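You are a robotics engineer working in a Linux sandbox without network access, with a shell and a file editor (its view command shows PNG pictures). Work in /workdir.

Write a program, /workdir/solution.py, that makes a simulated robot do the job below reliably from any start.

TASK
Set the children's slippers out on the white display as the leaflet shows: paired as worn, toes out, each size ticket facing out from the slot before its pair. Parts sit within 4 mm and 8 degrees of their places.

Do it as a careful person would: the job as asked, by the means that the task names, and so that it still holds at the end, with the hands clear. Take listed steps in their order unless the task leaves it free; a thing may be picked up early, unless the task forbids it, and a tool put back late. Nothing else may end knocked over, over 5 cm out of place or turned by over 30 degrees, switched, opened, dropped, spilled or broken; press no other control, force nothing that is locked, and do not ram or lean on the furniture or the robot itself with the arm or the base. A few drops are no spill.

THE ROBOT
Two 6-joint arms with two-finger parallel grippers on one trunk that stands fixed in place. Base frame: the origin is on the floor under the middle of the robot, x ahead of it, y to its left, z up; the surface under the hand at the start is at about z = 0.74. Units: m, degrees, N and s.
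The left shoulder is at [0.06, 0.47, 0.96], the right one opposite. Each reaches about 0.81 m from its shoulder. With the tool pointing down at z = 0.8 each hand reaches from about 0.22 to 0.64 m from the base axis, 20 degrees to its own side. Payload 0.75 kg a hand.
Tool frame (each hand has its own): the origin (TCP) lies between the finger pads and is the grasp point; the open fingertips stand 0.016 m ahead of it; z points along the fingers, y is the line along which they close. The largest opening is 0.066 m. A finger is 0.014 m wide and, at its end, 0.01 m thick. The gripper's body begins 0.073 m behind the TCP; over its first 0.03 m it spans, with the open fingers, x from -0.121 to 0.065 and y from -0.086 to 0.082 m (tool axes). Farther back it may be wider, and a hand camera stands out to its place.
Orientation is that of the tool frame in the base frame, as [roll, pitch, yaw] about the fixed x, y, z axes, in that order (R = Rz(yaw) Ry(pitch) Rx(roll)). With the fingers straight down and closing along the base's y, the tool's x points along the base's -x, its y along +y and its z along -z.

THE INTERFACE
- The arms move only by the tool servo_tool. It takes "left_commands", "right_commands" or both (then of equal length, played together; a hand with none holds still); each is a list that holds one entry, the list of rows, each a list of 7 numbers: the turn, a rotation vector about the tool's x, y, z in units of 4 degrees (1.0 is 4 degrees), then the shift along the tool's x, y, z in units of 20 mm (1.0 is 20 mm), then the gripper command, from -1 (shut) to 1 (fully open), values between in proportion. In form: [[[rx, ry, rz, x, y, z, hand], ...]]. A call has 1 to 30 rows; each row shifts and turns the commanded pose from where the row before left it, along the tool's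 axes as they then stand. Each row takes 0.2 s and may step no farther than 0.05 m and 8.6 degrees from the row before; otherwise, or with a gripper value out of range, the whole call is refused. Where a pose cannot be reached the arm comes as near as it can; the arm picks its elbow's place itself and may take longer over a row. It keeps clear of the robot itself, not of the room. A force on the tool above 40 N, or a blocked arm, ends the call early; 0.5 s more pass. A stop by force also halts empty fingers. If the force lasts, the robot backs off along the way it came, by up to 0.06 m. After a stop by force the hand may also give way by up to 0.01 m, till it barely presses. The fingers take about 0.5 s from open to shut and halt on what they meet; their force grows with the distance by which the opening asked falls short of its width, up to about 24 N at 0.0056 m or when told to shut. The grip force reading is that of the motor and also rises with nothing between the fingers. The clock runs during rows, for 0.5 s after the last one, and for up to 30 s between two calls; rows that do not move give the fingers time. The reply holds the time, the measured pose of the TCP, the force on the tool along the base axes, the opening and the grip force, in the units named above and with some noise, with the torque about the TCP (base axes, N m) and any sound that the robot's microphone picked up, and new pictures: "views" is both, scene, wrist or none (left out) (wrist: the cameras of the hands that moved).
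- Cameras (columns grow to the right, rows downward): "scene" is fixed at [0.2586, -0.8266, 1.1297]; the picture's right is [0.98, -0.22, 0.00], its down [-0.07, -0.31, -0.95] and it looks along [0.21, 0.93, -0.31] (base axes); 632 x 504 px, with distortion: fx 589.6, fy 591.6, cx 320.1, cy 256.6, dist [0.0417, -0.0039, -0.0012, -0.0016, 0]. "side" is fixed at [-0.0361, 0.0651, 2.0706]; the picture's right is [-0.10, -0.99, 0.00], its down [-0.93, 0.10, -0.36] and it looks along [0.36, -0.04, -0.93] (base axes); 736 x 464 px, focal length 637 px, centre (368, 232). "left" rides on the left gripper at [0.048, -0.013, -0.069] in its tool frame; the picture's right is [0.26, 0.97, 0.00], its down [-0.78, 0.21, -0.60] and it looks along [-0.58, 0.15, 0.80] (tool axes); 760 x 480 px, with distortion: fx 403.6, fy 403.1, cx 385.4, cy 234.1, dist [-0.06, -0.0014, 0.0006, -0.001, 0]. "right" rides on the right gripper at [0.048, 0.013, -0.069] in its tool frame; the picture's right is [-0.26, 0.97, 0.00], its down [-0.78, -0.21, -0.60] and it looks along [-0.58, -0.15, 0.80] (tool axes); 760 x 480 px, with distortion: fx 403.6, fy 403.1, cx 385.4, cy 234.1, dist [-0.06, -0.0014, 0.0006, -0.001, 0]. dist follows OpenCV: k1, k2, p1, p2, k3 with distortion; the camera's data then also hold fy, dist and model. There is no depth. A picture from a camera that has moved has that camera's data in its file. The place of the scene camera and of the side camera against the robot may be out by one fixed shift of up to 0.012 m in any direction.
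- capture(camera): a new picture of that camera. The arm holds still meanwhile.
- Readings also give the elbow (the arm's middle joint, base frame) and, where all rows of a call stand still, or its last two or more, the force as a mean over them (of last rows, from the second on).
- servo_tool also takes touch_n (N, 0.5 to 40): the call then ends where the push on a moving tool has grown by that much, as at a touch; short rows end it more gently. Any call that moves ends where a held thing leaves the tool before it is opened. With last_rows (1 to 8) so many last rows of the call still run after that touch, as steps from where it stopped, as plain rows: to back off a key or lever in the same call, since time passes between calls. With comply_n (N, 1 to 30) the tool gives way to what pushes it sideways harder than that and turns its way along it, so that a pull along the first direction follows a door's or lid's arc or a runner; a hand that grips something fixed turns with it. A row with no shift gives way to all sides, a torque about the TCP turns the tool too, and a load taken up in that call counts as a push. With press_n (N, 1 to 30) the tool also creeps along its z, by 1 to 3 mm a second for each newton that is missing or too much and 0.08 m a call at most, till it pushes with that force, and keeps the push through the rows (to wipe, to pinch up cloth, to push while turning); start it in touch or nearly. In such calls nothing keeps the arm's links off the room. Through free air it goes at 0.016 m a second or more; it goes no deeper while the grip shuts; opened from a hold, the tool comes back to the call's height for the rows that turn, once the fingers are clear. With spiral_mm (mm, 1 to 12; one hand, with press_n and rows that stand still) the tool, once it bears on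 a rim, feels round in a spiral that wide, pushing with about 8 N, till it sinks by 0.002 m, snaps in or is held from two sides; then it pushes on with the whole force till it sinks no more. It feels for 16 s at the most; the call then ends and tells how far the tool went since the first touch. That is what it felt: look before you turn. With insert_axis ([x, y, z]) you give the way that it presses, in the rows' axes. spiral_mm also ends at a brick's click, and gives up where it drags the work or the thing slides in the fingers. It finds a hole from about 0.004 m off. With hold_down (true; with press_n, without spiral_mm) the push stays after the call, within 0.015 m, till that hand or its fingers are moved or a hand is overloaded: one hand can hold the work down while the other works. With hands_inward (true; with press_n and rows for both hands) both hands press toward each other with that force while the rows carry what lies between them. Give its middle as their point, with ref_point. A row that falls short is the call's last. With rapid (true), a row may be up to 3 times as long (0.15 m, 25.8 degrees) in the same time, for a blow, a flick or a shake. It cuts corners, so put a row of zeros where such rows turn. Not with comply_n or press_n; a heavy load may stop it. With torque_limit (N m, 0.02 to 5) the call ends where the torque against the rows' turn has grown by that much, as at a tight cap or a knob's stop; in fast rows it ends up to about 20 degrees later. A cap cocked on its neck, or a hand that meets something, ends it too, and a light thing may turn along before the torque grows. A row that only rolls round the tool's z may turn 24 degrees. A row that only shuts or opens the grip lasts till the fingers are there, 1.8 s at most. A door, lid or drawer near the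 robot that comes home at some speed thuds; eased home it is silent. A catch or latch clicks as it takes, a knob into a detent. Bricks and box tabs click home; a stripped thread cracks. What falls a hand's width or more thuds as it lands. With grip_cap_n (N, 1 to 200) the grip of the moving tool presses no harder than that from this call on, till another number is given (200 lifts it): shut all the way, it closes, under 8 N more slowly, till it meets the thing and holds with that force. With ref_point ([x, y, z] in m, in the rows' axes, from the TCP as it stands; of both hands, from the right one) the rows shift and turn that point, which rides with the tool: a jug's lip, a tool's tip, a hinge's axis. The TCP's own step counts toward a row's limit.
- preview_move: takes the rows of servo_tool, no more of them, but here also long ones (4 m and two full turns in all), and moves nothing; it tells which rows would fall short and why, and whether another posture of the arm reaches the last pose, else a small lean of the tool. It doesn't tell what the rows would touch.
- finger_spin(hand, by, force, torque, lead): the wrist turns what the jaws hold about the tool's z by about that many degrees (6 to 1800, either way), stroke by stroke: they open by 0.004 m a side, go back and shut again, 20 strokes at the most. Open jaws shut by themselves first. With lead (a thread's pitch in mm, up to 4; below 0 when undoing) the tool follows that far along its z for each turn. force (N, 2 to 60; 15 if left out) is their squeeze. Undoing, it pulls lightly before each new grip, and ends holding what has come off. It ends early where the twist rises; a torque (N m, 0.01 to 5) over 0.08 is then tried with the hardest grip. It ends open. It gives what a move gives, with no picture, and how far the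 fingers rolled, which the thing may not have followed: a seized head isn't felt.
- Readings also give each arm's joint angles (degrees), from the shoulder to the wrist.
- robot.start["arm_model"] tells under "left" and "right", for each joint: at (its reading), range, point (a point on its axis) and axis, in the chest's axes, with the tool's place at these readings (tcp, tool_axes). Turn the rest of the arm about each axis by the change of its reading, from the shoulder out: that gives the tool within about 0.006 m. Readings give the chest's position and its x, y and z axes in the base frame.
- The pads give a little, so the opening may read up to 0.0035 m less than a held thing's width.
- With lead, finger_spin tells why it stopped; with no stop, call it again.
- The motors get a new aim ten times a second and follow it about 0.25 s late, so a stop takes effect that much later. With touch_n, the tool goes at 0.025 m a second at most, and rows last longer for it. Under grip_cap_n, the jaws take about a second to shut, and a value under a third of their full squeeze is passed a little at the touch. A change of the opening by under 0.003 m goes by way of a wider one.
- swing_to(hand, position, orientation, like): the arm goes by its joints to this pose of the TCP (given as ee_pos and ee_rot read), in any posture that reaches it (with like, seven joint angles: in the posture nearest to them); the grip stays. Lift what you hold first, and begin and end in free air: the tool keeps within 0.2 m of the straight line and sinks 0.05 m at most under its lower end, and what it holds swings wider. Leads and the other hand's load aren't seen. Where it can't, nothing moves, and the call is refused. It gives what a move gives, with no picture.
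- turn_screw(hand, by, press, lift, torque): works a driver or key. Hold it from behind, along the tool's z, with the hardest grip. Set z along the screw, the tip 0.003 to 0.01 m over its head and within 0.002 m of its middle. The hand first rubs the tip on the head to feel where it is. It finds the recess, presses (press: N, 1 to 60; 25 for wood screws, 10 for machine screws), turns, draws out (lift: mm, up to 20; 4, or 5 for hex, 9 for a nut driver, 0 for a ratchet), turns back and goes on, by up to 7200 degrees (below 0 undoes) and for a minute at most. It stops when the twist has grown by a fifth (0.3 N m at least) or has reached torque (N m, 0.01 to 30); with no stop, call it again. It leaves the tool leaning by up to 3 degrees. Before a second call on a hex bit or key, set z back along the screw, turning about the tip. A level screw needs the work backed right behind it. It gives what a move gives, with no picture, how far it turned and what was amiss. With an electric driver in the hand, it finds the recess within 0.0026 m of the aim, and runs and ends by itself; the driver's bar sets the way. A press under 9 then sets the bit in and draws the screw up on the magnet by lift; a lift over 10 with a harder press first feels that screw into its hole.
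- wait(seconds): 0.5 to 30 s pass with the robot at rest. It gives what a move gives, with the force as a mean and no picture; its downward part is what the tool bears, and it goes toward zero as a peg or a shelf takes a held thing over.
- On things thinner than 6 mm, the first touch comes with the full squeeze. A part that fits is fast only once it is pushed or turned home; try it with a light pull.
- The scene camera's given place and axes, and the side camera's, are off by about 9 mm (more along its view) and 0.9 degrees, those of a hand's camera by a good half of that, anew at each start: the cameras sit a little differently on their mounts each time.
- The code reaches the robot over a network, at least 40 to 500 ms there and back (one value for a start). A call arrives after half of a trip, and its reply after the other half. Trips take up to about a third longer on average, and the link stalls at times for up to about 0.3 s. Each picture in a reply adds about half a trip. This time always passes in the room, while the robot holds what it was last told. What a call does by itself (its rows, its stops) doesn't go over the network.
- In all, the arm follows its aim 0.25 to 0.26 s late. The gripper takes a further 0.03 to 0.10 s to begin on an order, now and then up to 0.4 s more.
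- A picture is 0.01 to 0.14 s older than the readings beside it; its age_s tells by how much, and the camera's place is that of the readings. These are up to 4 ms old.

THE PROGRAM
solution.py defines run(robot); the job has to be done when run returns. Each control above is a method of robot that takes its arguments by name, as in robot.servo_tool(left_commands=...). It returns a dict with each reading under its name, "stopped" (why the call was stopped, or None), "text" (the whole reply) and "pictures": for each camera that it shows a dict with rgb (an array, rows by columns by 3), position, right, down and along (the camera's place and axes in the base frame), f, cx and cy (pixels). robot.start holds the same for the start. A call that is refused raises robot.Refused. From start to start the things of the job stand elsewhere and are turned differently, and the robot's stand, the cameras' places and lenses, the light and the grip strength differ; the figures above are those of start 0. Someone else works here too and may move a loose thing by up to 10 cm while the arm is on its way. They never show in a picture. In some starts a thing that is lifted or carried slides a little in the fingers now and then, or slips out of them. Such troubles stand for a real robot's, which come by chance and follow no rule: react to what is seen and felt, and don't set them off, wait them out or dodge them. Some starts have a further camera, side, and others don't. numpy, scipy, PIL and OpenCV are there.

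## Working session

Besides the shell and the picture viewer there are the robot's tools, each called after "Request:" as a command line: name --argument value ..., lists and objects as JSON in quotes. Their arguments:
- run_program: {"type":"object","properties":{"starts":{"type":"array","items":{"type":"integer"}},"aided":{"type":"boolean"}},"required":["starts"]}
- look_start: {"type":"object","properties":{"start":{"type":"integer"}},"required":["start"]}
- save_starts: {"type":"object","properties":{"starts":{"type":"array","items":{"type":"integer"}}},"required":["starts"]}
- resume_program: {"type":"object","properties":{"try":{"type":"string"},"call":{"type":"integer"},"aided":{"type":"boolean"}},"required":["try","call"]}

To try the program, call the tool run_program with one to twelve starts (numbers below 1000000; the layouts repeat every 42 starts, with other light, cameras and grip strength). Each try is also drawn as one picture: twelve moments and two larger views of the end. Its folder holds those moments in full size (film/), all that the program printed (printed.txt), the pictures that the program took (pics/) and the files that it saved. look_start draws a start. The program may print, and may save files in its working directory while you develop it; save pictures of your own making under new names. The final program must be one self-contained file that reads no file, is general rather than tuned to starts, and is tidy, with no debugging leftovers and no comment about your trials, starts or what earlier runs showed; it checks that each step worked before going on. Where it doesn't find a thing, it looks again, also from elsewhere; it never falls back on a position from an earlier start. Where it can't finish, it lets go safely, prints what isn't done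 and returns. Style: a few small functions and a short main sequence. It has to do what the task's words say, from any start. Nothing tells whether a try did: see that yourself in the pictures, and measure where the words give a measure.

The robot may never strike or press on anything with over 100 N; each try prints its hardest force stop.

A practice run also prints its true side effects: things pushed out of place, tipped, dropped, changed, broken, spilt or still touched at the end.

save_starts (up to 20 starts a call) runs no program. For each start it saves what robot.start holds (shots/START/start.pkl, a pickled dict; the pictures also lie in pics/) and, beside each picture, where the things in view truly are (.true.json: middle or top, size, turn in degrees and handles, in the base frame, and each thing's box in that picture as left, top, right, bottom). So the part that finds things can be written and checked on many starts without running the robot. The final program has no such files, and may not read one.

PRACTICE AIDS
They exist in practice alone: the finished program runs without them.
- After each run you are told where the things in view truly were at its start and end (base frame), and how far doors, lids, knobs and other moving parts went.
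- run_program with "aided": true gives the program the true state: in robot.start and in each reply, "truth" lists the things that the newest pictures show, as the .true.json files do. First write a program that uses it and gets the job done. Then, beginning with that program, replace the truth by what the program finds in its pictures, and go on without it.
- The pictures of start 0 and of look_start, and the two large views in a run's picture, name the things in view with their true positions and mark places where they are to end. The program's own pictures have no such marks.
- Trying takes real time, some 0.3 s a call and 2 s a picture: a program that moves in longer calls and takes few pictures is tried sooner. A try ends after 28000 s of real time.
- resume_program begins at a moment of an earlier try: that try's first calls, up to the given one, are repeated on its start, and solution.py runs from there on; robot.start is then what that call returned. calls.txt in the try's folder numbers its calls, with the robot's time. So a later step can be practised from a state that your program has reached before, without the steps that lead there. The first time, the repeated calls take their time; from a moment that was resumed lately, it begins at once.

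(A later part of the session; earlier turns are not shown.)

```bash
cd /workdir; ls; wc -l src/*
```

```text
T007.npy
dev0.py
dev1.py
dev2.py
disp.npy
disp17.pkl
drops.json
err0.pkl
gauge_1.pkl
gauge_24.pkl
hull.pkl
leaf.npy
leaf.pkl
lib0.py
lib1.py
mk.sh
pics
runs
sc17.pkl
shape.pkl
shape2.pkl
shots
solution.py
src
src_bak1
src_bak2
src_bak3
src_bak4
start0
tmp.txt
tools
tour_things.pkl
v
x1.py
x2.py
x3.py
   79 src/a_geometry.py
  168 src/b_arm.py
  208 src/c_vision.py
  139 src/d_things.py
  110 src/e_ways.py
   69 src/f_survey.py
  397 src/g_scene.py
  124 src/h_plan.py
  165 src/i_moves.py
  101 src/k_main.py
 1560 total
```

```bash
cd /workdir; cat src/a_geometry.py src/b_arm.py src/c_vision.py
```

```text
"""Sets the children's slippers and their size tickets out on the display.

Lengths are in metres and angles in radians, save in the tables marked mm.
"""
import contextlib
import itertools
from collections import Counter, namedtuple

import cv2
import numpy as np
from numpy.linalg import inv, norm
from scipy.interpolate import PchipInterpolator, griddata
from scipy.sparse.csgraph import dijkstra
from scipy.spatial.transform import Rotation

MM, DEG = 1e-3, np.pi / 180
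UP = np.array([0.0, 0.0, 1.0])
TABLE_Z = 0.74


class Trouble(Exception):
    """A step did not work out."""


# ---------------------------------------------------------------- geometry

def pose(place=(0, 0, 0), axes=np.eye(3)):
    matrix = np.eye(4)
    matrix[:3, :3], matrix[:3, 3] = axes, place
    return matrix


def turn(axis, angle):
    """Rotation about the x (0), y (1) or z (2) axis."""
    i, j = (axis + 1) % 3, (axis + 2) % 3
    matrix = np.eye(3)
    matrix[i, i] = matrix[j, j] = np.cos(angle)
    matrix[j, i], matrix[i, j] = np.sin(angle), -np.sin(angle)
    return matrix


def apply(frame, points):
    return np.asarray(points) @ frame[:3, :3].T + frame[:3, 3]


def unit(vectors):
    return vectors / (norm(vectors, axis=-1, keepdims=True) + 1e-12)


def heading(frame):
    return np.arctan2(frame[1, 0], frame[0, 0])


def offset(start, end):
    """Shift and rotation vector, in base axes, that lead from one pose to another."""
    rotation = Rotation.from_matrix(end[:3, :3] @ start[:3, :3].T)
    return np.r_[end[:3, 3] - start[:3, 3], rotation.as_rotvec()]


def moved(frame, step):
    """The pose after a shift in base axes, and a rotation vector if one follows."""
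    rotation = Rotation.from_rotvec(step[3:]).as_matrix() if len(step) > 3 else np.eye(3)
    return pose(frame[:3, 3] + step[:3], rotation @ frame[:3, :3])


def between(start, end, step=0.02, angle=6 * DEG):
    """Poses along the straight way, the start left out."""
    way = offset(start, end)
    count = int(max(norm(way[:3]) / step, norm(way[3:]) / angle)) + 1
    return [moved(start, way * (i + 1) / count) for i in range(count)]


def grid(*axes):
    return np.stack(np.meshgrid(*axes, indexing="ij"), -1).reshape(-1, len(axes))


def rim(low, high, z):
    """The line round a level rectangle, counterclockwise."""
    return [(*low, z), (high[0], low[1], z), (*high, z), (low[0], high[1], z), (*low, z)]


# ---------------------------------------------------------------- the arms

SIDES = {"left": 1, "right": -1}
UPPER_ARM, FOREARM, HAND = np.array([0.06, 0.0, 0.3]), 0.3, 0.2
JOINT_LOW = np.array([-120, -60, 24, -115, 12, -170]) * DEG
JOINT_HIGH = np.array([120, 69.3, 150, 115, 122, 170]) * DEG
JOINT_STEP = np.array([3.5, 3.5, 4.5, 6, 6, 7]) * DEG
FULL_OPENING, FINGERTIP = 0.066, 0.018
POINTING_DOWN = np.diag([-1.0, 1.0, -1.0])
# How far the soft joints lie off their command, by weight and by friction, at half a metre's reach.
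SAG = np.array([0, 1.0, 0.4, 0, 0, 0]) * DEG
FRICTION = np.array([0.05, 0.7, 0.38, 0.2, 0.25, 0.2]) * DEG
FINE_JOINTS = np.eye(6)[[0, 3, 4]]
TOUCH = 18  # N; more than the joints' friction shows


def finger_points(opening):
    """Points on each of the two fingers, in the tool frame."""
    back, across, out = grid(np.r_[0:36:4, 40:80:8] * MM, np.linspace(-1, 1, 5), [0, 1]).T
    x = 0.002 + 0.07 * back + across * (0.0045 + 0.26 * back)
    y = opening / 2 + 0.001 + out * (0.0035 + 0.38 * back * (1 - 0.55 * np.abs(across)))
    return [np.c_[x, side * y, FINGERTIP - back] for side in (1, -1)]


BODY = np.vstack([grid(np.linspace(-28, 28, 5), np.linspace(-82, 82, 13), [-74, -108]),
                  grid(np.linspace(32, 68, 4), np.linspace(-30, 30, 6), [-62, -88]),
                  grid(np.linspace(-121, -60, 5), np.linspace(-35, 35, 6), [-90, -140])]) * MM


def gripper_points(opening):
    return np.vstack(finger_points(opening) + [BODY])


def camera_frame(picture):
    left, _, right = np.linalg.svd(np.c_[picture["right"], picture["down"], picture["along"]])
    return pose(picture["position"], left @ right)


class Arm:
    """One arm. Poses are true ones: the calibrated error of its readings is taken out."""

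    def __init__(self, robot, side):
        self.robot, self.side, self.reply, self.other = robot, side, robot.start, None
        self.home = pose([0.28, 0.54 * SIDES[side], 1.03], POINTING_DOWN)
        self.load = self.held = None  # the thing in the fingers, and its pose in the tool frame
        self.shoulder = np.array([0.06, 0.47 * SIDES[side], 0.96])
        self.errors = np.zeros(12)  # of the six joint readings, then of the camera's mount
        self.white = np.zeros(3, np.float32)  # the log colour of the deck in its camera
        self.lens_mount = inv(self.reading()) @ camera_frame(robot.start["pictures"][side])
        self.aim = self.forward(self.inverse(self.reading()) - 0.6 * SAG)  # the pose commanded
        self.goal, self.opening = self.reading(), FULL_OPENING  # the true pose that this is meant to give
        self.sense, self.lead = np.zeros(6), np.zeros(6)  # the way each joint last turned, and its learnt lag
        self.adrift = False  # whether the robot has changed the commanded pose by itself

    def forward(self, q):
        waist = turn(2, q[0])
        forearm = waist @ turn(1, q[1] + q[2])
        axes = forearm @ turn(2, q[3]) @ turn(1, q[4]) @ turn(2, q[5])
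        wrist = self.shoulder + waist @ turn(1, q[1]) @ UPPER_ARM + FOREARM * forearm[:, 2]
        return pose(wrist + HAND * axes[:, 2], axes)

    def inverse(self, tool):
        """Joint angles for a pose; where it is out of reach, the elbow comes out straight."""
        wrist = tool[:3, 3] - HAND * tool[:3, 2] - self.shoulder
        upper, kink = norm(UPPER_ARM), np.arctan2(UPPER_ARM[0], UPPER_ARM[2])
        bend = np.arccos(np.clip((wrist @ wrist - upper ** 2 - FOREARM ** 2) / (2 * upper * FOREARM), -1, 1))
        waist = np.arctan2(wrist[1], wrist[0])
        lift = (np.arctan2(norm(wrist[:2]), wrist[2])
                - np.arctan2(FOREARM * np.sin(bend), upper + FOREARM * np.cos(bend)))
        rest = (turn(2, waist) @ turn(1, lift + bend)).T @ tool[:3, :3]
        return np.array([waist, lift - kink, bend + kink, np.arctan2(rest[1, 2], rest[0, 2]),
                         np.arccos(np.clip(rest[2, 2], -1, 1)), np.arctan2(rest[2, 1], -rest[2, 0])])

    def reaches(self, tool):
        q = self.inverse(tool) - self.errors[:6]
        return bool(np.all(q > JOINT_LOW) and np.all(q < JOINT_HIGH))

    def sweep(self, start, end):
        """Poses along the way that turns all joints evenly, the start left out."""
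        first, last = self.inverse(start), self.inverse(end)
        count = int(np.abs((last - first) / JOINT_STEP).max()) + 1
        return [self.forward(q) for q in np.linspace(first, last, count + 1)[1:]]

    def read(self, name):
        return self.reply[f"{self.side}_{name}"]

    def reading(self):
        return pose(self.read("ee_pos"), Rotation.from_euler("xyz", self.read("ee_rot"), degrees=True).as_matrix())

    def joints(self):
        signs = np.where([1, 0, 0, 1, 0, 1], -SIDES[self.side], 1)
        return np.delete(self.read("joint angles"), 2) * DEG * signs

    def correction(self, q, errors):
        return self.forward(q + errors[:6]) @ inv(self.forward(q))

    @property
    def tool(self):
        return self.correction(self.joints(), self.errors) @ self.reading()

    def camera(self, q, given, errors):
        """The true pose of the hand camera, from the one that came with its picture."""
        return self.correction(q, errors) @ given @ moved(np.eye(4), errors[6:])

    def aim_for(self, tool):
        """The pose to command next, so that the tool comes to this one."""
        q, load = self.inverse(tool), np.ones(6)
        load[1] = norm((tool[:3, 3] - self.shoulder)[:2]) / 0.5
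        self.sense, self.goal = np.clip(self.sense + (q - self.inverse(self.goal)) / (0.3 * DEG), -1, 1), tool
        return self.forward(q - self.errors[:6] + self.lead + load * (FRICTION * self.sense - SAG))

    def follow(self, tools, rest=0, **options):
        """Moves through these poses. Tells whether it got through without a stop."""
        rows, grip = [], self.opening / FULL_OPENING * 2 - 1
        for tool in tools:
            for aim in between(self.aim, self.aim_for(tool), 0.045, 8.3 * DEG):
                step = offset(np.eye(4), inv(self.aim) @ aim)
                rows.append([*(step[3:] / (4 * DEG)).tolist(), *(step[:3] / 0.02).tolist(), grip])
                self.aim = aim
        rows += [[0.0] * 6 + [grip]] * rest
        for first in range(0, len(rows), 30):
            self.reply = self.robot.servo_tool(**{f"{self.side}_commands": [rows[first:first + 30]]}, **options)
            if self.reply["stopped"]:
                self.aim, self.adrift = self.aim_for(self.tool), True
                return False
        return True

    def realign(self):
        """Sets the commanded pose anew where it is no longer known; the hand is in free air."""
        if self.adrift:
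            angles = Rotation.from_matrix(self.aim[:3, :3]).as_euler("xyz", degrees=True)
            with contextlib.suppress(self.robot.Refused):
                self.reply = self.robot.swing_to(hand=self.side, position=self.aim[:3, 3].tolist(),
                                                 orientation=angles.tolist(), like=list(self.read("joint angles")))
                self.adrift = False

    def go(self, tools, **options):
        if not self.follow(tools, **options):
            raise Trouble(f"the {self.side} arm was stopped: {self.reply['stopped']}")

    def slide(self, tool, step=0.012):
        self.go(between(self.goal, tool, step))

    def approach(self, tool, away, gaps, **options):
        """Comes to a pose from one direction, and learns the joints' lag at these mm before it."""
        for gap in gaps:
            self.slide(moved(tool, gap * MM * away))
            self.lead += 0.7 * np.clip(self.inverse(self.goal) - self.inverse(self.tool), -2 * DEG, 2 * DEG)
        return self.follow(between(self.goal, tool, 0.012), **options)

    def trim(self, ways, within, point=(0, 0, 0)):
        """Brings a point of the tool onto its goal along some directions, by the joints that stick least."""
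        q, target = self.inverse(self.goal), apply(self.goal, point)
        slopes = np.array([ways @ (apply(self.forward(q + 1e-4 * joint), point) - target) / 1e-4 for joint in FINE_JOINTS])
        for _ in range(6):
            error = ways @ (target - apply(self.tool, point))
            if norm(error) < within:
                return True
            self.lead += 0.7 * np.clip(error, -0.003, 0.003) @ np.linalg.pinv(slopes) @ FINE_JOINTS
            self.go([self.goal])
        return False

    def grip(self, opening, **options):
        self.opening = float(np.clip(opening, 0, FULL_OPENING))
        self.follow([], rest=2, **options)
        return self.read("grip_width")


# ---------------------------------------------------------------- pictures

class View:
    """A hand camera's picture with the place it was taken from."""

    def __init__(self, picture, frame):
        self.rgb, self.frame = np.asarray(picture["rgb"], np.uint8), frame
        self.lens = np.array([[picture["f"], 0, picture["cx"]],
                              [0, picture.get("fy", picture["f"]), picture["cy"]], [0, 0, 1.0]])
        self.dist = np.array(picture.get("dist", np.zeros(5)), float)
        self.shade = cv2.GaussianBlur(np.log(self.rgb.astype(np.float32) + 15), (0, 0), 0.8)
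        self.free = np.zeros(self.rgb.shape[:2], np.uint8)
        self.free[3:-3, 3:-3] = 1

    @property
    def eye(self):
        return self.frame[:3, 3]

    def hide(self, points, margin=9):
        """Takes the outline round these points out of the picture."""
        pixels = self.project(points, limit=3.0)
        pixels = pixels[pixels[:, 0] > -9000].astype(np.int32)
        if len(pixels) > 2:
            hull = cv2.convexHull(pixels)
            cv2.fillConvexPoly(self.free, hull, 0)
            cv2.polylines(self.free, [hull], True, 0, 2 * margin)

    def project(self, points, limit=1.3):
        local = (points - self.eye) @ self.frame[:3, :3]
        x, y = np.moveaxis(local[..., :2] / np.maximum(local[..., 2:], 1e-6), -1, 0)
        k1, k2, p1, p2, _ = self.dist
        square = np.minimum(x * x + y * y, 1.7)
        scale = 1 + k1 * square + k2 * square ** 2
        plane = np.stack([x * scale + 2 * p1 * x * y + p2 * (square + 2 * x * x),
                          y * scale + p1 * (square + 2 * y * y) + 2 * p2 * x * y], -1)
        pixels = plane * np.diag(self.lens)[:2] + self.lens[:2, 2]
        return np.where((np.hypot(x, y) < limit)[..., None], pixels, -9999).astype(np.float32)

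    def sample(self, points):
        """Log colours at a table of points, and which of them are in sight."""
        pixels = self.project(points)
        return (cv2.remap(self.shade, pixels, None, cv2.INTER_LINEAR),
                cv2.remap(self.free, pixels, None, cv2.INTER_NEAREST) > 0)

    def slopes(self, pixels):
        return cv2.undistortPoints(np.reshape(pixels, (-1, 1, 2)).astype(float), self.lens, self.dist)[:, 0]

    def rays(self, pixels):
        slopes = self.slopes(pixels)
        return unit(np.c_[slopes, np.ones(len(slopes))] @ self.frame[:3, :3].T)

    def on_level(self, rays, z):
        return self.eye + rays * (z - self.eye[2]) / np.minimum(rays[:, 2:], -0.05)


def find_edges(view, points, normals, darker, reach):
    """How far along its normal an edge lies from each point, and how sure that is.

    Where darker is set, only those edges count that turn darker along the normal.
    """
    pixel = norm(points - view.eye, axis=1) / view.lens[0, 0]
    span = np.maximum(reach, 2.5 * pixel)[:, None]
    steps = np.linspace(-1, 1, 31) * span
    shade, seen = view.sample(points[:, None] + steps[..., None] * normals[:, None])
    change = np.gradient(shade, axis=1)
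    slope = np.where(darker[:, None], np.maximum(-change[..., :2].sum(2), 0), norm(change, axis=2)) * pixel[:, None] / (span / 15)
    peaks = (slope[:, 1:-1] >= slope[:, :-2]) & (slope[:, 1:-1] > slope[:, 2:])
    rated = peaks * np.minimum(slope[:, 1:-1], 0.3) * np.exp(-np.linspace(-1.2, 1.2, 29) ** 2)
    rows, best = np.arange(len(points)), rated.argmax(1) + 1
    before, peak, after = (slope[rows, best + i] for i in (-1, 0, 1))
    fraction = np.clip((after - before) / (4 * peak - 2 * before - 2 * after + 1e-9), -0.5, 0.5)
    sure = np.clip(peak / 0.08 - 0.25, 0, 1) * peaks.any(1)
    return steps[rows, best] + fraction * span[:, 0] / 15, sure, seen.all(1), pixel


class Loft:
    """A smooth body, given as rings of points; its edges are its outline as seen."""

    def __init__(self, rings):
        self.points = rings
        around = np.roll(rings, -1, 1) - np.roll(rings, 1, 1)
        self.normals = unit(np.cross(around, np.gradient(rings, axis=0)))

    def edges(self, eye):
        facing = np.sum(unit(eye - self.points) * self.normals, -1)
        both, found = np.dstack([self.points, self.normals, facing]), []
        for one, other in ((both[1:], both[:-1]), (both, np.roll(both, 1, 1))):
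            crossing = one[..., 6] * other[..., 6] < 0
            one, other = one[crossing], other[crossing]
            found.append(one + (other - one) * one[:, 6:] / (one[:, 6:] - other[:, 6:]))
        found = np.vstack(found)
        return found[:, :3], unit(found[:, 3:6]), np.zeros(len(found), bool)


class Wire:
    """Straight edges, given as lines through corners in mm. A bright face lies to their left."""

    def __init__(self, lines, step):
        points, ways = [], []
        for line in lines:
            for start, end in zip(np.array(line[:-1]) * MM, np.array(line[1:]) * MM):
                count = int(norm(end - start) / (step * MM)) + 2
                points.append(start + (np.arange(count)[:, None] + 0.5) / count * (end - start))
                ways.append(np.tile(unit(end - start), (count, 1)))
        self.points, self.ways = np.vstack(points), np.vstack(ways)

    def edges(self, eye):
        return self.points, unit(np.cross(self.ways, eye - self.points)), np.ones(len(self.points), bool)


class Card:
    """A box standing on its frame's origin, with a bright label on the face toward -x; sizes in mm."""

    def __init__(self, size, label):
        half, parts = np.array(size) / 2, []
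        for along, one, other in ((1, 2, 0), (2, 0, 1)):
            for a, b in grid((1, -1), (1, -1)):
                faces, way = np.eye(3)[[one, other]] * [[a], [b]], np.eye(3)[along] * half
                middle = faces.sum(0) * half + half * UP
                parts.append((Wire([[middle - way, middle + way]], 2), faces))
        corners = [(-half[0], y, z) for y, z, _ in rim(*label, 0)][::-1]
        for side, step in zip(zip(corners, corners[1:]), (0.5, 2, 0.5, 2)):
            parts.append((Wire([side], step), [[-1, 0, 0], [0, 0, 0]]))
        self.points, self.ways = (np.vstack([getattr(wire, name) for wire, _ in parts]) for name in ("points", "ways"))
        self.faces = np.vstack([np.tile(faces, (len(wire.points), 1, 1)) for wire, faces in parts])

    def edges(self, eye):
        facing = np.sort(np.einsum("nki,ni->nk", self.faces, unit(eye - self.points)), axis=1)
        shown = (facing[:, 1] > 0) & ((facing[:, 0] <= 0) | (facing[:, 0] > 0.4))
        return self.points[shown], unit(np.cross(self.ways, eye - self.points))[shown], ~self.faces[shown, 1].any(1)


def edge_misses(shape, frame, views, reach, relief):
    """For each edge point in sight: place, normal, distance to the edge seen, sureness, pixel size.

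    Also tells how many there would be if nothing stood in front of them.
    """
    found, offered = [np.zeros((0, 9))], 0
    for view in views:
        points, normals, darker = shape.edges(apply(inv(frame), view.eye))
        points, normals = apply(frame, points), normals @ frame[:3, :3].T
        shown = view.sample(points[None])[1][0]
        offered += shown.sum()
        if relief is not None:
            shown[shown] = relief.in_sight(points[shown], view.eye)
        if shown.any():
            miss, sure, seen, pixel = find_edges(view, points[shown], normals[shown], darker[shown], reach)
            found.append(np.c_[points[shown], normals[shown], miss, sure, pixel][seen])
    return np.vstack(found), offered


Fit = namedtuple("Fit", "frame support")
STANDING = np.r_[0.02, 0.02, 0.0007, 0.2 * DEG, 0.2 * DEG, 20 * DEG]
RESTING = np.r_[0.002, 0.002, 0.001, 0.5 * DEG, 0.5 * DEG, 3 * DEG]
LOOSE = np.r_[0.02, 0.02, 0.01, np.full(3, 15 * DEG)]


def fit(shape, start, views, reaches, relief=None, spread=STANDING):
    """Moves a shape onto its edges, sought within each of the reaches (mm) in turn.

    Spread tells how freely it shifts and turns; support is the share of its edges that are met.
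    """
    frame = start
    for reach in reaches:
        found, offered = edge_misses(shape, frame, views, reach * MM, relief)
        points, normals, (miss, sure, pixel) = found[:, :3], found[:, 3:6], found[:, 6:].T
        slopes = np.c_[normals, np.cross(points - frame[:3, 3], normals)] * spread
        step, gone = np.zeros(6), offset(start, frame) / spread
        for _ in range(4):
            weighted = slopes.T * sure / ((0.3 * reach * MM + pixel) ** 2 + (miss - slopes @ step) ** 2) / 8
            step = np.linalg.solve(weighted @ slopes + np.eye(6), weighted @ miss - gone)
        frame = moved(frame, step * spread)
    met = sure * np.exp(-((miss - slopes @ step) / (min(0.7, reach ** 2 / 5) * MM + pixel)) ** 2)
    return Fit(frame, met.sum() / (max(len(met), 0.75 * offered) + 10))


MAP_CELL, MAP_X, MAP_Y = 0.004, np.arange(0.2, 0.9, 0.004), np.arange(-0.68, 0.68, 0.004)


def mosaic(views, z):
    """The table from above: what most of the steep views show at this height."""
    points = grid(MAP_X, MAP_Y, [z]).reshape(len(MAP_X), len(MAP_Y), 3)
    layers = []
    for view in views:
        shade, seen = view.sample(points)
        layers.append(np.where((seen & (unit(view.eye - points)[..., 2] > 0.6))[..., None], shade, np.inf))
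    layers = np.sort(layers, axis=0)
    middle = np.take_along_axis(layers, np.isfinite(layers).sum(0, keepdims=True) // 2, 0)[0]
    return np.where(np.isfinite(middle), middle, np.median(middle[np.isfinite(middle[..., 0])], axis=0))


def search(picture, patches, yaws):
    """The place on the table where a mosaic best shows a pattern.

    Each patch is two corners in mm, and weights for the mean log colour between them.
    """
    best, reach = (-np.inf, None), np.arange(-110, 111) * MAP_CELL / MM
    for yaw in yaws:
        spots = (grid(reach, reach) @ turn(2, yaw)[:2, :2]).reshape(len(reach), len(reach), 2)
        masks = [np.all((spots >= low) & (spots < high), axis=2) for low, high, _ in patches]
        kernel = sum(mask[..., None] * np.array(patch[2]) / mask.sum() for mask, patch in zip(masks, patches))
        score = sum(cv2.filter2D(picture[..., k], -1, kernel[..., k], borderType=cv2.BORDER_REPLICATE) for k in range(3))
        i, j = np.unravel_index(score.argmax(), score.shape)
        if score[i, j] > best[0]:
            best = score[i, j], pose([MAP_X[i], MAP_Y[j], TABLE_Z], turn(2, yaw))
    return best[1]
```

```bash
cd /workdir; cat src/d_things.py src/e_ways.py src/f_survey.py
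```

```text
# ---------------------------------------------------------------- the things

# Shape of a right slipper in mm, toe along x: length, sole height, degrees that it is askew when
# set straight, roundness of the heel's back, squareness of the section at heel and vamp, then half
# widths and heights at the stations below.
Kind = namedtuple("Kind", "length sole skew back square widths heights")
WIDTH_STATIONS = [-1, -0.7, -0.35, 0, 0.35, 0.7, 1]
HEIGHT_STATIONS = [-1, -0.75, -0.4, -0.24, -0.12, 0.15, 0.5, 0.8, 1]
KINDS = {
    "pink": Kind(139, 9.1, -3, 0.31, (2.7, 2.8), (26.5, 29.3, 26.3, 27.1, 29.9, 34, 31.1),
                 (17.9, 17.2, 21.6, 33, 43, 39.6, 34.7, 34.3, 29.1)),
    "purple": Kind(150, 6.3, -2.5, 0.08, (5.2, 2.7), (32.8, 32.5, 27.7, 29.1, 33, 38.4, 35.6),
                   (51.5, 50.2, 44.7, 47.1, 47, 43.1, 40.7, 40.4, 35.4)),
    "black": Kind(161, 8.2, -1.8, 0.11, (3.7, 2.4), (30.5, 33.6, 28.2, 30.4, 34.5, 39.7, 36.4),
                  (59.1, 55.6, 48.4, 49.8, 51.5, 46.8, 44.8, 44.5, 38.9)),
    "grey": Kind(172, 11.4, -0.8, 0.09, (4.8, 2.8), (36.9, 36, 30.2, 32.4, 36.1, 42, 38.2),
                 (61.9, 58.9, 56.6, 55.9, 56.2, 54.9, 46.7, 45.1, 41.7)),
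}
FEET = {"right": 1, "left": -1}


def slipper_rings(kind, foot, stations=45, around=28):
    along = -np.cos(np.linspace(0.03, np.pi - 0.03, stations))[:, None]
    angle = (np.arange(around) + 0.5) * 2 * np.pi / around
    cos, sin = np.cos(angle), np.sin(angle)
    power = np.where(sin > 0, 2 / np.interp(along, [-0.3, 0], kind.square), 0.45)
    width = (1 - along ** 2) ** 0.42 * PchipInterpolator(WIDTH_STATIONS, kind.widths)(along)
    ends = (1 - along ** 2) ** np.where(along < 0, kind.back, 0.3)
    dome = ends * (PchipInterpolator(HEIGHT_STATIONS, kind.heights)(along) - kind.sole)
    y = width * np.sign(cos) * np.abs(cos) ** power + FEET[foot] * 1.4 * np.maximum(along - 0.3, 0) ** 2
    z = kind.sole + np.where(sin > 0, dome, -kind.sole) * np.abs(sin) ** power
    return np.dstack([np.broadcast_to(along * kind.length / 2, y.shape), y, z]) * MM


def vamp_points(kind, foot):
    """A table of points, 1 mm apart, on the front of a slipper's upper."""
    top = slipper_rings(kind, foot, 120, 100)[:, :50].reshape(-1, 3)
    cells = grid(np.arange(-6, 0.36 * kind.length), np.arange(-20, 21)) * MM
    return np.c_[cells, griddata(top[:, :2], top[:, 2], cells)].reshape(-1, 41, 3)


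SLIPPERS = {(kind, foot): Loft(slipper_rings(KINDS[kind], foot)) for kind in KINDS for foot in FEET}
VAMPS = {(kind, foot): vamp_points(KINDS[kind], foot) for kind, foot in SLIPPERS}
DISC = np.array([-0.036, 0.0, 0.013])  # green in a right slipper, red in a left one
# Log colours against the white of the deck.
SLIPPER_COLOURS = {"pink": (-0.06, -0.31, -0.27), "purple": (-0.78, -0.81, -0.7),
                   "black": (-1.31, -1.35, -1.39), "grey": (-0.42, -0.44, -0.44)}
TICKET_COLOURS = {"pink": (-0.6, -0.92, -0.85), "purple": (-0.94, -1.14, -0.82),
                  "black": (-1.65, -1.71, -1.72), "grey": (-0.95, -0.99, -0.99)}


def block(low, high):
    """Points on the top of a box given in mm."""
    return grid(*(np.linspace(a, b, int((b - a) / 2) + 2) for a, b in zip(low[:2], high[:2])), [high[2]]) * MM


def framed(middle, half, band, weights):
    """Patches that rate a rectangle against the band round it."""
    (a, b), weights = half, np.array(weights, float)
    patches = [((-a, -b), (a, b), 4), ((-a - band, -b), (-a, b), -1), ((a, -b), (a + band, b), -1),
               ((-a, -b - band), (a, -b), -1), ((-a, b), (a, b + band), -1)]
    return [(np.add(low, middle), np.add(high, middle), share * weights) for low, high, share in patches]


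# The display's frame: on the table under the middle of its front face, x to the back.
DECK_Z, SLOT_X, SLOT_TOP, SLOT_FLOOR = 0.029, -0.0068, 0.018, 0.004
BAYS = {"pink": 237, "purple": 79, "black": -79, "grey": -237}
DIVIDERS = (-316, -158, 0, 158, 316)
LEAFLET = np.array([[x, y, min(280, 1.73 * (x - 200))] for x, y in grid(range(200, 400, 2), range(-280, 280, 2))]) * MM
DISPLAY_TOP = np.vstack([block((0, -317.5), (185, 317.5, 29)), block((185, -317.5), (190, 317.5, 57.5)), LEAFLET]
                        + [block((2, y - 1.5), (185, y + 1.5, 38)) for y in DIVIDERS]
                        + [block((-12.6, y - 30), (0, y + 30, 18)) for y in BAYS.values()])
DISPLAY_PATTERN = framed((92, 0), (92, 317), 24, (1, 0, 0)) + framed((204, 0), (8, 312), 16, (1, -1, 0))
SLOT_LINES = {kind: [[(0, y + 30, 18.2), (-12.6, y + 30, 18.2), (-12.6, y - 30, 18.2), (0, y - 30, 18.2)],
                     rim((-9.1, y - 25.9), (-4.6, y + 25.9), 17.9)[::-1]] for kind, y in BAYS.items()}
DECK_LINES = [rim((1.9, y - 1.4), (182, y + 1.4), 37.9) for y in DIVIDERS] + [
    [(0, 317.5, 29), (0, -317.5, 29)],
    [(185.4, y, z) for y, z in ((-309.4, 40.4), (309.4, 40.4), (309.4, 56.3), (-309.4, 56.3), (-309.4, 40.4))]]
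DISPLAY_EDGES = Wire(DECK_LINES + sum(SLOT_LINES.values(), []), 6)

# The tray's frame: on the table under its middle, y along it.
TRAY_FLOOR, TRAY_INSIDE = 0.004, np.array([0.0935, 0.396])
TRAY_TOP = np.vstack([block((x - 2, -400), (x + 2, 400, 26)) for x in (-95.5, 95.5)]
                     + [block((-97.5, y - 2), (97.5, y + 2, 26)) for y in (-398, 398)]
                     + [block((-97.5, -400), (97.5, 400, 4))])
TRAY_PATTERN = framed((0, 0), (97, 400), 16, (1, 0, -1))
TRAY_EDGES = Wire([rim((-97.5, -400), (97.5, 400), 26), rim((-93.5, -396), (93.5, 396), 26)[::-1]], 8)

# Other things stand beyond the tray's ends.
NEIGHBOURS = np.vstack([block((-150, 420), (100, 600, 35)), block((-150, -700), (500, -500, 62))])

# A ticket's frame: in the middle of its lower edge, the print toward -x. The holder's is turned alike.
TICKET = Card((3, 50, 42), ((-21.3, 14.7), (21.3, 26.85)))
TICKET_GROUND = grid([-1.5], [-22, -20, -18, 18, 20, 22], [30, 33, 36, 39]) * MM
TICKET_SIZE = grid([-1.5], np.arange(-14, 14.1, 0.5), [31, 33, 35, 37]).reshape(-1, 4, 3) * MM
TICKET_MIDDLE = pose([0, 0, 0.021])
TICKET_PLAIN = grid([0], (-21, -8, 8, 21), (-17, -10, 10, 17)) * MM  # these two from its middle
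TICKET_BESIDE = np.vstack([grid([0], (-30, 30), (-17, -6, 6, 17)), grid([0], (-21, -8, 8, 21), (-26, 26))]) * MM
TICKET_FLIPS = [TICKET_MIDDLE @ pose(axes=np.diag(signs)) @ inv(TICKET_MIDDLE)
                for signs in ((1, 1, 1), (1, -1, -1), (-1, 1, -1), (-1, -1, 1))]
HOLDER_SLOTS = [pose([x * MM, 0, 0.006]) for x in (-54, -18, 18, 54)]
HOLDER_TOP = np.vstack([block((-72, -40), (72, 40, 6))] + [block((x - 6, -30), (x + 6, 30, 20)) for x in (-54, -18, 18, 54)])
HOLDER_PATTERN = framed((-10, 0), (72, 40), 16, (1, 0, -1))
HOLDER_EDGES = Wire([rim((-72, -40), (72, 40), 6)] + [rim((x - 6.3, -30), (x + 6.3, 30), 20) for x in (-54, -18, 18, 54)], 3)

TICKETS = [(kind, "ticket") for kind in KINDS]
SHAPES = {**SLIPPERS, **dict.fromkeys(TICKETS, TICKET)}
SKINS = {(kind, foot): slipper_rings(KINDS[kind], foot, 120, 100).reshape(-1, 3) for kind, foot in SLIPPERS}
SKINS.update(dict.fromkeys(TICKETS, grid((-1.5, 1.5), np.linspace(-25, 25, 26), np.linspace(0, 42, 22)) * MM))

# What may stand on the table before anything has been seen.
CLUTTER = np.array([[x, y, np.clip(TABLE_Z + 1.73 * (x - 0.685), 0.82, 1.03)]
                    for x, y in grid(np.arange(0.26, 1.0, 0.005), np.arange(-0.85, 0.85, 0.005))])


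class Relief:
    """A map of how high the things on the table stand."""
    CORNER, CELL, SHAPE = np.array([0.0, -0.9]), 0.0025, (440, 720)

    def __init__(self, clouds):
        heights = np.full(self.SHAPE, TABLE_Z, np.float32)
        for points in clouds:
            np.maximum.at(heights, self.cells(points), points[:, 2].astype(np.float32))
        self.tight = cv2.morphologyEx(heights, cv2.MORPH_CLOSE, np.ones((3, 3)))
        self.wide = cv2.dilate(heights, np.ones((7, 7)))

    def cells(self, points):
        return tuple(np.clip((points[:, :2] - self.CORNER) / self.CELL, 0, np.array(self.SHAPE) - 1).astype(int).T)

    def clearance(self, frame, points, wide=False):
        points = apply(frame, points)
        return (points[:, 2] - (self.wide if wide else self.tight)[self.cells(points)]).min()

    def in_sight(self, points, eye):
        along = points[:, None] + unit(eye - points)[:, None] * np.arange(0.005, 0.11, 0.005)[:, None]
        along = along.reshape(-1, 3)
        return (along[:, 2] > self.tight[self.cells(along)] - 0.001).reshape(len(points), 21).all(1)


# ---------------------------------------------------------------- getting about

HEADROOM = 0.026
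Shot = namedtuple("Shot", "arm picture joints opening")


def raised(arm, tool, height):
    """The pose lifted, and drawn in toward the shoulder if the arm needs that."""
    inward = unit((arm.shoulder - tool[:3, 3]) * [1, 1, 0])
    options = [moved(tool, height * (UP + share * inward)) for share in (0, 0.08, 0.16, 0.3, 0.6)]
    return next((option for option in options if arm.reaches(option)), None)


def way_out(tool):
    """The steepest direction that does not take a finger toward what lies between them."""
    return unit(UP - tool[2, 1] * tool[:3, 1])


def backed(tool, distance=0.055):
    return moved(tool, distance * way_out(tool))


def find_way(arm, relief, start, end, points):
    """The lowest free way, up, across and down, for the gripper and its load, or None."""
    for first, last in sorted(itertools.product((0, 0.03, 0.05, 0.07, 0.09, 0.12, 0.18), repeat=2), key=sum):
        up, over = raised(arm, start, first) if first else start, raised(arm, end, last) if last else end
        if up is None or over is None or min(relief.clearance(tool, points, wide=True) for tool in (up, over)) < HEADROOM:
            continue
        middle = arm.sweep(up, over)
        if all(relief.clearance(tool, points, wide=True) >= HEADROOM for tool in middle):
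            return (between(start, up) + [up] if first else []) + middle + ([over] + between(over, end) if last else [])
    return None


def move(arm, relief, goal, load=()):
    way = find_way(arm, relief, arm.goal, goal, np.vstack([gripper_points(arm.opening), *load]))
    if way is None:
        raise Trouble(f"no free way for the {arm.side} arm")
    arm.realign()
    arm.lead = np.zeros(6)
    arm.go(way)


def park(arm, relief):
    if norm(offset(arm.goal, arm.home)) > 0.01:
        move(arm, relief, arm.home)


def travel(arm, relief, goal, load=()):
    """Moves one arm over the table, with the other out of its way."""
    park(arm.other, relief)
    move(arm, relief, goal, load)


def take_shot(arm):
    return Shot(arm, arm.robot.capture(camera=arm.side)["pictures"][arm.side], arm.joints(), arm.read("grip_width"))


def develop(shot):
    """The view of a shot, placed by the arm's calibration, with the fingers taken out."""
    arm, given = shot.arm, camera_frame(shot.picture)
    view = View(shot.picture, arm.camera(shot.joints, given, arm.errors))
    view.shade -= arm.white
    view.tool = arm.correction(shot.joints, arm.errors) @ given @ inv(arm.lens_mount)
    for finger in finger_points(shot.opening):
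        view.hide(apply(view.tool, finger))
    return view


def look(arm):
    return develop(take_shot(arm))


def aim_camera(arm, target, distance, slant, bearing, roll):
    """The tool pose that shows the target a little above the fingers.

    The camera stands off by slant toward bearing; roll is where its picture's foot points.
    """
    along = -turn(2, bearing) @ turn(1, slant) @ UP
    right = unit(np.cross(turn(2, roll)[:, 0], along))
    axes = np.c_[right, np.cross(along, right), along] @ turn(0, -8 * DEG)
    return pose(target - distance * along, axes) @ inv(arm.lens_mount)


def viewpoints(arm, relief, frame, side, distance):
    """Tool poses that show a thing, with a cost that favours those from this side of it and along its length."""
    target, side, now = frame[:3, 3] + 0.025 * UP, frame[:3, :3] @ unit(np.array(side)), arm.inverse(arm.tool)
    bearings = [np.arctan2(way[1], way[0]) for way in (arm.shoulder - target, side)[:1 + (side[2] < 0.97)]]
    found, points = [], gripper_points(FULL_OPENING)
    for slant, bearing, roll in grid(np.arange(0, 70, 10) * DEG, bearings, np.arange(0, 360, 20) * DEG):
        tool = aim_camera(arm, target, distance, slant, bearing, heading(frame) + roll)
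        if arm.reaches(tool) and relief.clearance(tool, points, wide=True) > HEADROOM:
            askew = norm(side - turn(2, bearing) @ turn(1, slant) @ UP)
            found.append((4 * askew + abs(np.sin(roll)) + 0.5 * np.abs(arm.inverse(tool) - now).max(), arm, tool))
    return found


def look_at(arms, relief, frame, side=UP, distance=0.21, unlike=()):
    """The best view of a place that these arms can take, and that differs from some earlier ones."""
    choices = [(cost, arm, tool) for one in arms for cost, arm, tool in viewpoints(one, relief, frame, side, distance)
               if all(norm(offset(tool, view.tool)[3:]) > 30 * DEG for view in unlike)]
    if not choices:
        raise Trouble("no arm has a view of that place")
    _, arm, tool = min(choices, key=lambda choice: choice[0])
    arm.opening = FULL_OPENING
    travel(arm, relief, tool)
    arm.go([], rest=2)
    return look(arm)


# ---------------------------------------------------------------- survey and calibration

# For the right arm, mirrored for the left: target x, y and distance in cm, slant, bearing, roll.
SURVEY = [(42, -42, 28, 0, 0, 0), (60, -36, 30, 30, 180, 0), (53, -35, 26, 26, 270, 330), (42, -35, 26, 30, 300, 210),
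          (46, -30, 26, 30, 210, 150), (42, -30, 28, 0, 0, 90), (42, -20, 26, 30, 0, 150), (50, -10, 26, 30, 120, 180),
          (42, 0, 26, 30, 180, 120), (60, -15, 30, 30, 180, 330), (42, -18, 28, 0, 0, 330), (42, -6, 28, 0, 0, 270),
          (60, 3, 30, 30, 200, 270)]
ERROR_SPREAD = np.r_[np.full(6, 1.5 * DEG), np.full(3, 0.006), np.full(3, 0.5 * DEG)]


def survey(arm):
    """Shots of the table from many postures."""
    relief, mirror, shots = Relief([CLUTTER]), -SIDES[arm.side], []
    for x, y, distance, slant, bearing, roll in SURVEY:
        target = np.array([x, mirror * y, 77]) / 100
        travel(arm, relief, aim_camera(arm, target, distance / 100, slant * DEG, mirror * bearing * DEG, mirror * roll * DEG))
        arm.go([], rest=2)
        shots.append(take_shot(arm))
    return shots


def features(view):
    """Directions, in the camera's axes, of the distinct spots of a picture, and what they look like."""
    grey = (255 * (view.rgb.mean(2) / 255) ** 0.7).astype(np.uint8)
    spots, marks = cv2.SIFT_create(1200, contrastThreshold=0.015).detectAndCompute(grey, None)
    slopes = view.slopes(np.array([spot.pt for spot in spots]) - 0.25)
    return unit(np.c_[slopes, np.ones(len(spots))]), np.sqrt(marks / marks.sum(1, keepdims=True))


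def common_spots(views, found, most=80):
    """Pairs of directions toward spots that look alike in two views and lie at about the same place."""
    (rays, marks), (other_rays, other_marks) = found
    likeness = marks @ other_marks.T
    best, (runner_up, winner) = likeness.argmax(1), np.partition(likeness, -2, axis=1)[:, -2:].T
    pairs = np.stack([rays, other_rays[best]], 1)
    places = [view.on_level(pairs[:, k] @ view.frame[:3, :3].T, 0.78) for k, view in enumerate(views)]
    good = ((1 - winner < 0.64 * (1 - runner_up)) & (likeness.argmax(0)[best] == np.arange(len(best)))
            & (norm(rays - other_rays[best], axis=1) > 0.02) & (norm(places[0] - places[1], axis=1) < 0.09))
    return pairs[np.flatnonzero(good)[np.argsort(-winner[good])[:most * (good.sum() >= 8)]]]


def calibrate(arms, shots):
    """Sets the errors of both arms so that the rays to each common spot meet."""
    views, given = [develop(shot) for shot in shots], [camera_frame(shot.picture) for shot in shots]
    found, index, rays = [features(view) for view in views], [], []
    for i, j in itertools.combinations(range(len(shots)), 2):
        rays.append(common_spots((views[i], views[j]), (found[i], found[j])))
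        index += [(i, j)] * len(rays[-1])
    index, rays = np.array(index), np.vstack(rays)

    def misses(errors):
        errors = dict(zip(arms, errors.reshape(2, -1) * ERROR_SPREAD))
        frames = np.array([shot.arm.camera(shot.joints, frame, errors[shot.arm]) for shot, frame in zip(shots, given)])
        one, other = np.einsum("nkij,nkj->kni", frames[index, :3, :3], rays)
        base = frames[index[:, 1], :3, 3] - frames[index[:, 0], :3, 3]
        planes = np.cross(base, one), np.cross(base, other)
        return np.sum(planes[0] * other, 1) / norm(np.hstack(planes), axis=1)

    errors = np.zeros(24)
    for scale in np.geomspace(0.05, 0.002, 14):
        miss = misses(errors)
        slopes = np.array([misses(errors + 1e-4 * step) - miss for step in np.eye(24)]) / 1e-4
        weighted = slopes / (scale ** 2 + miss ** 2) / 10
        errors -= np.linalg.solve(weighted @ slopes.T + np.eye(24), weighted @ miss + errors)
    for arm, found in zip(arms, errors.reshape(2, -1)):
        arm.errors = found * ERROR_SPREAD
    return np.median(np.abs(misses(errors)))
```

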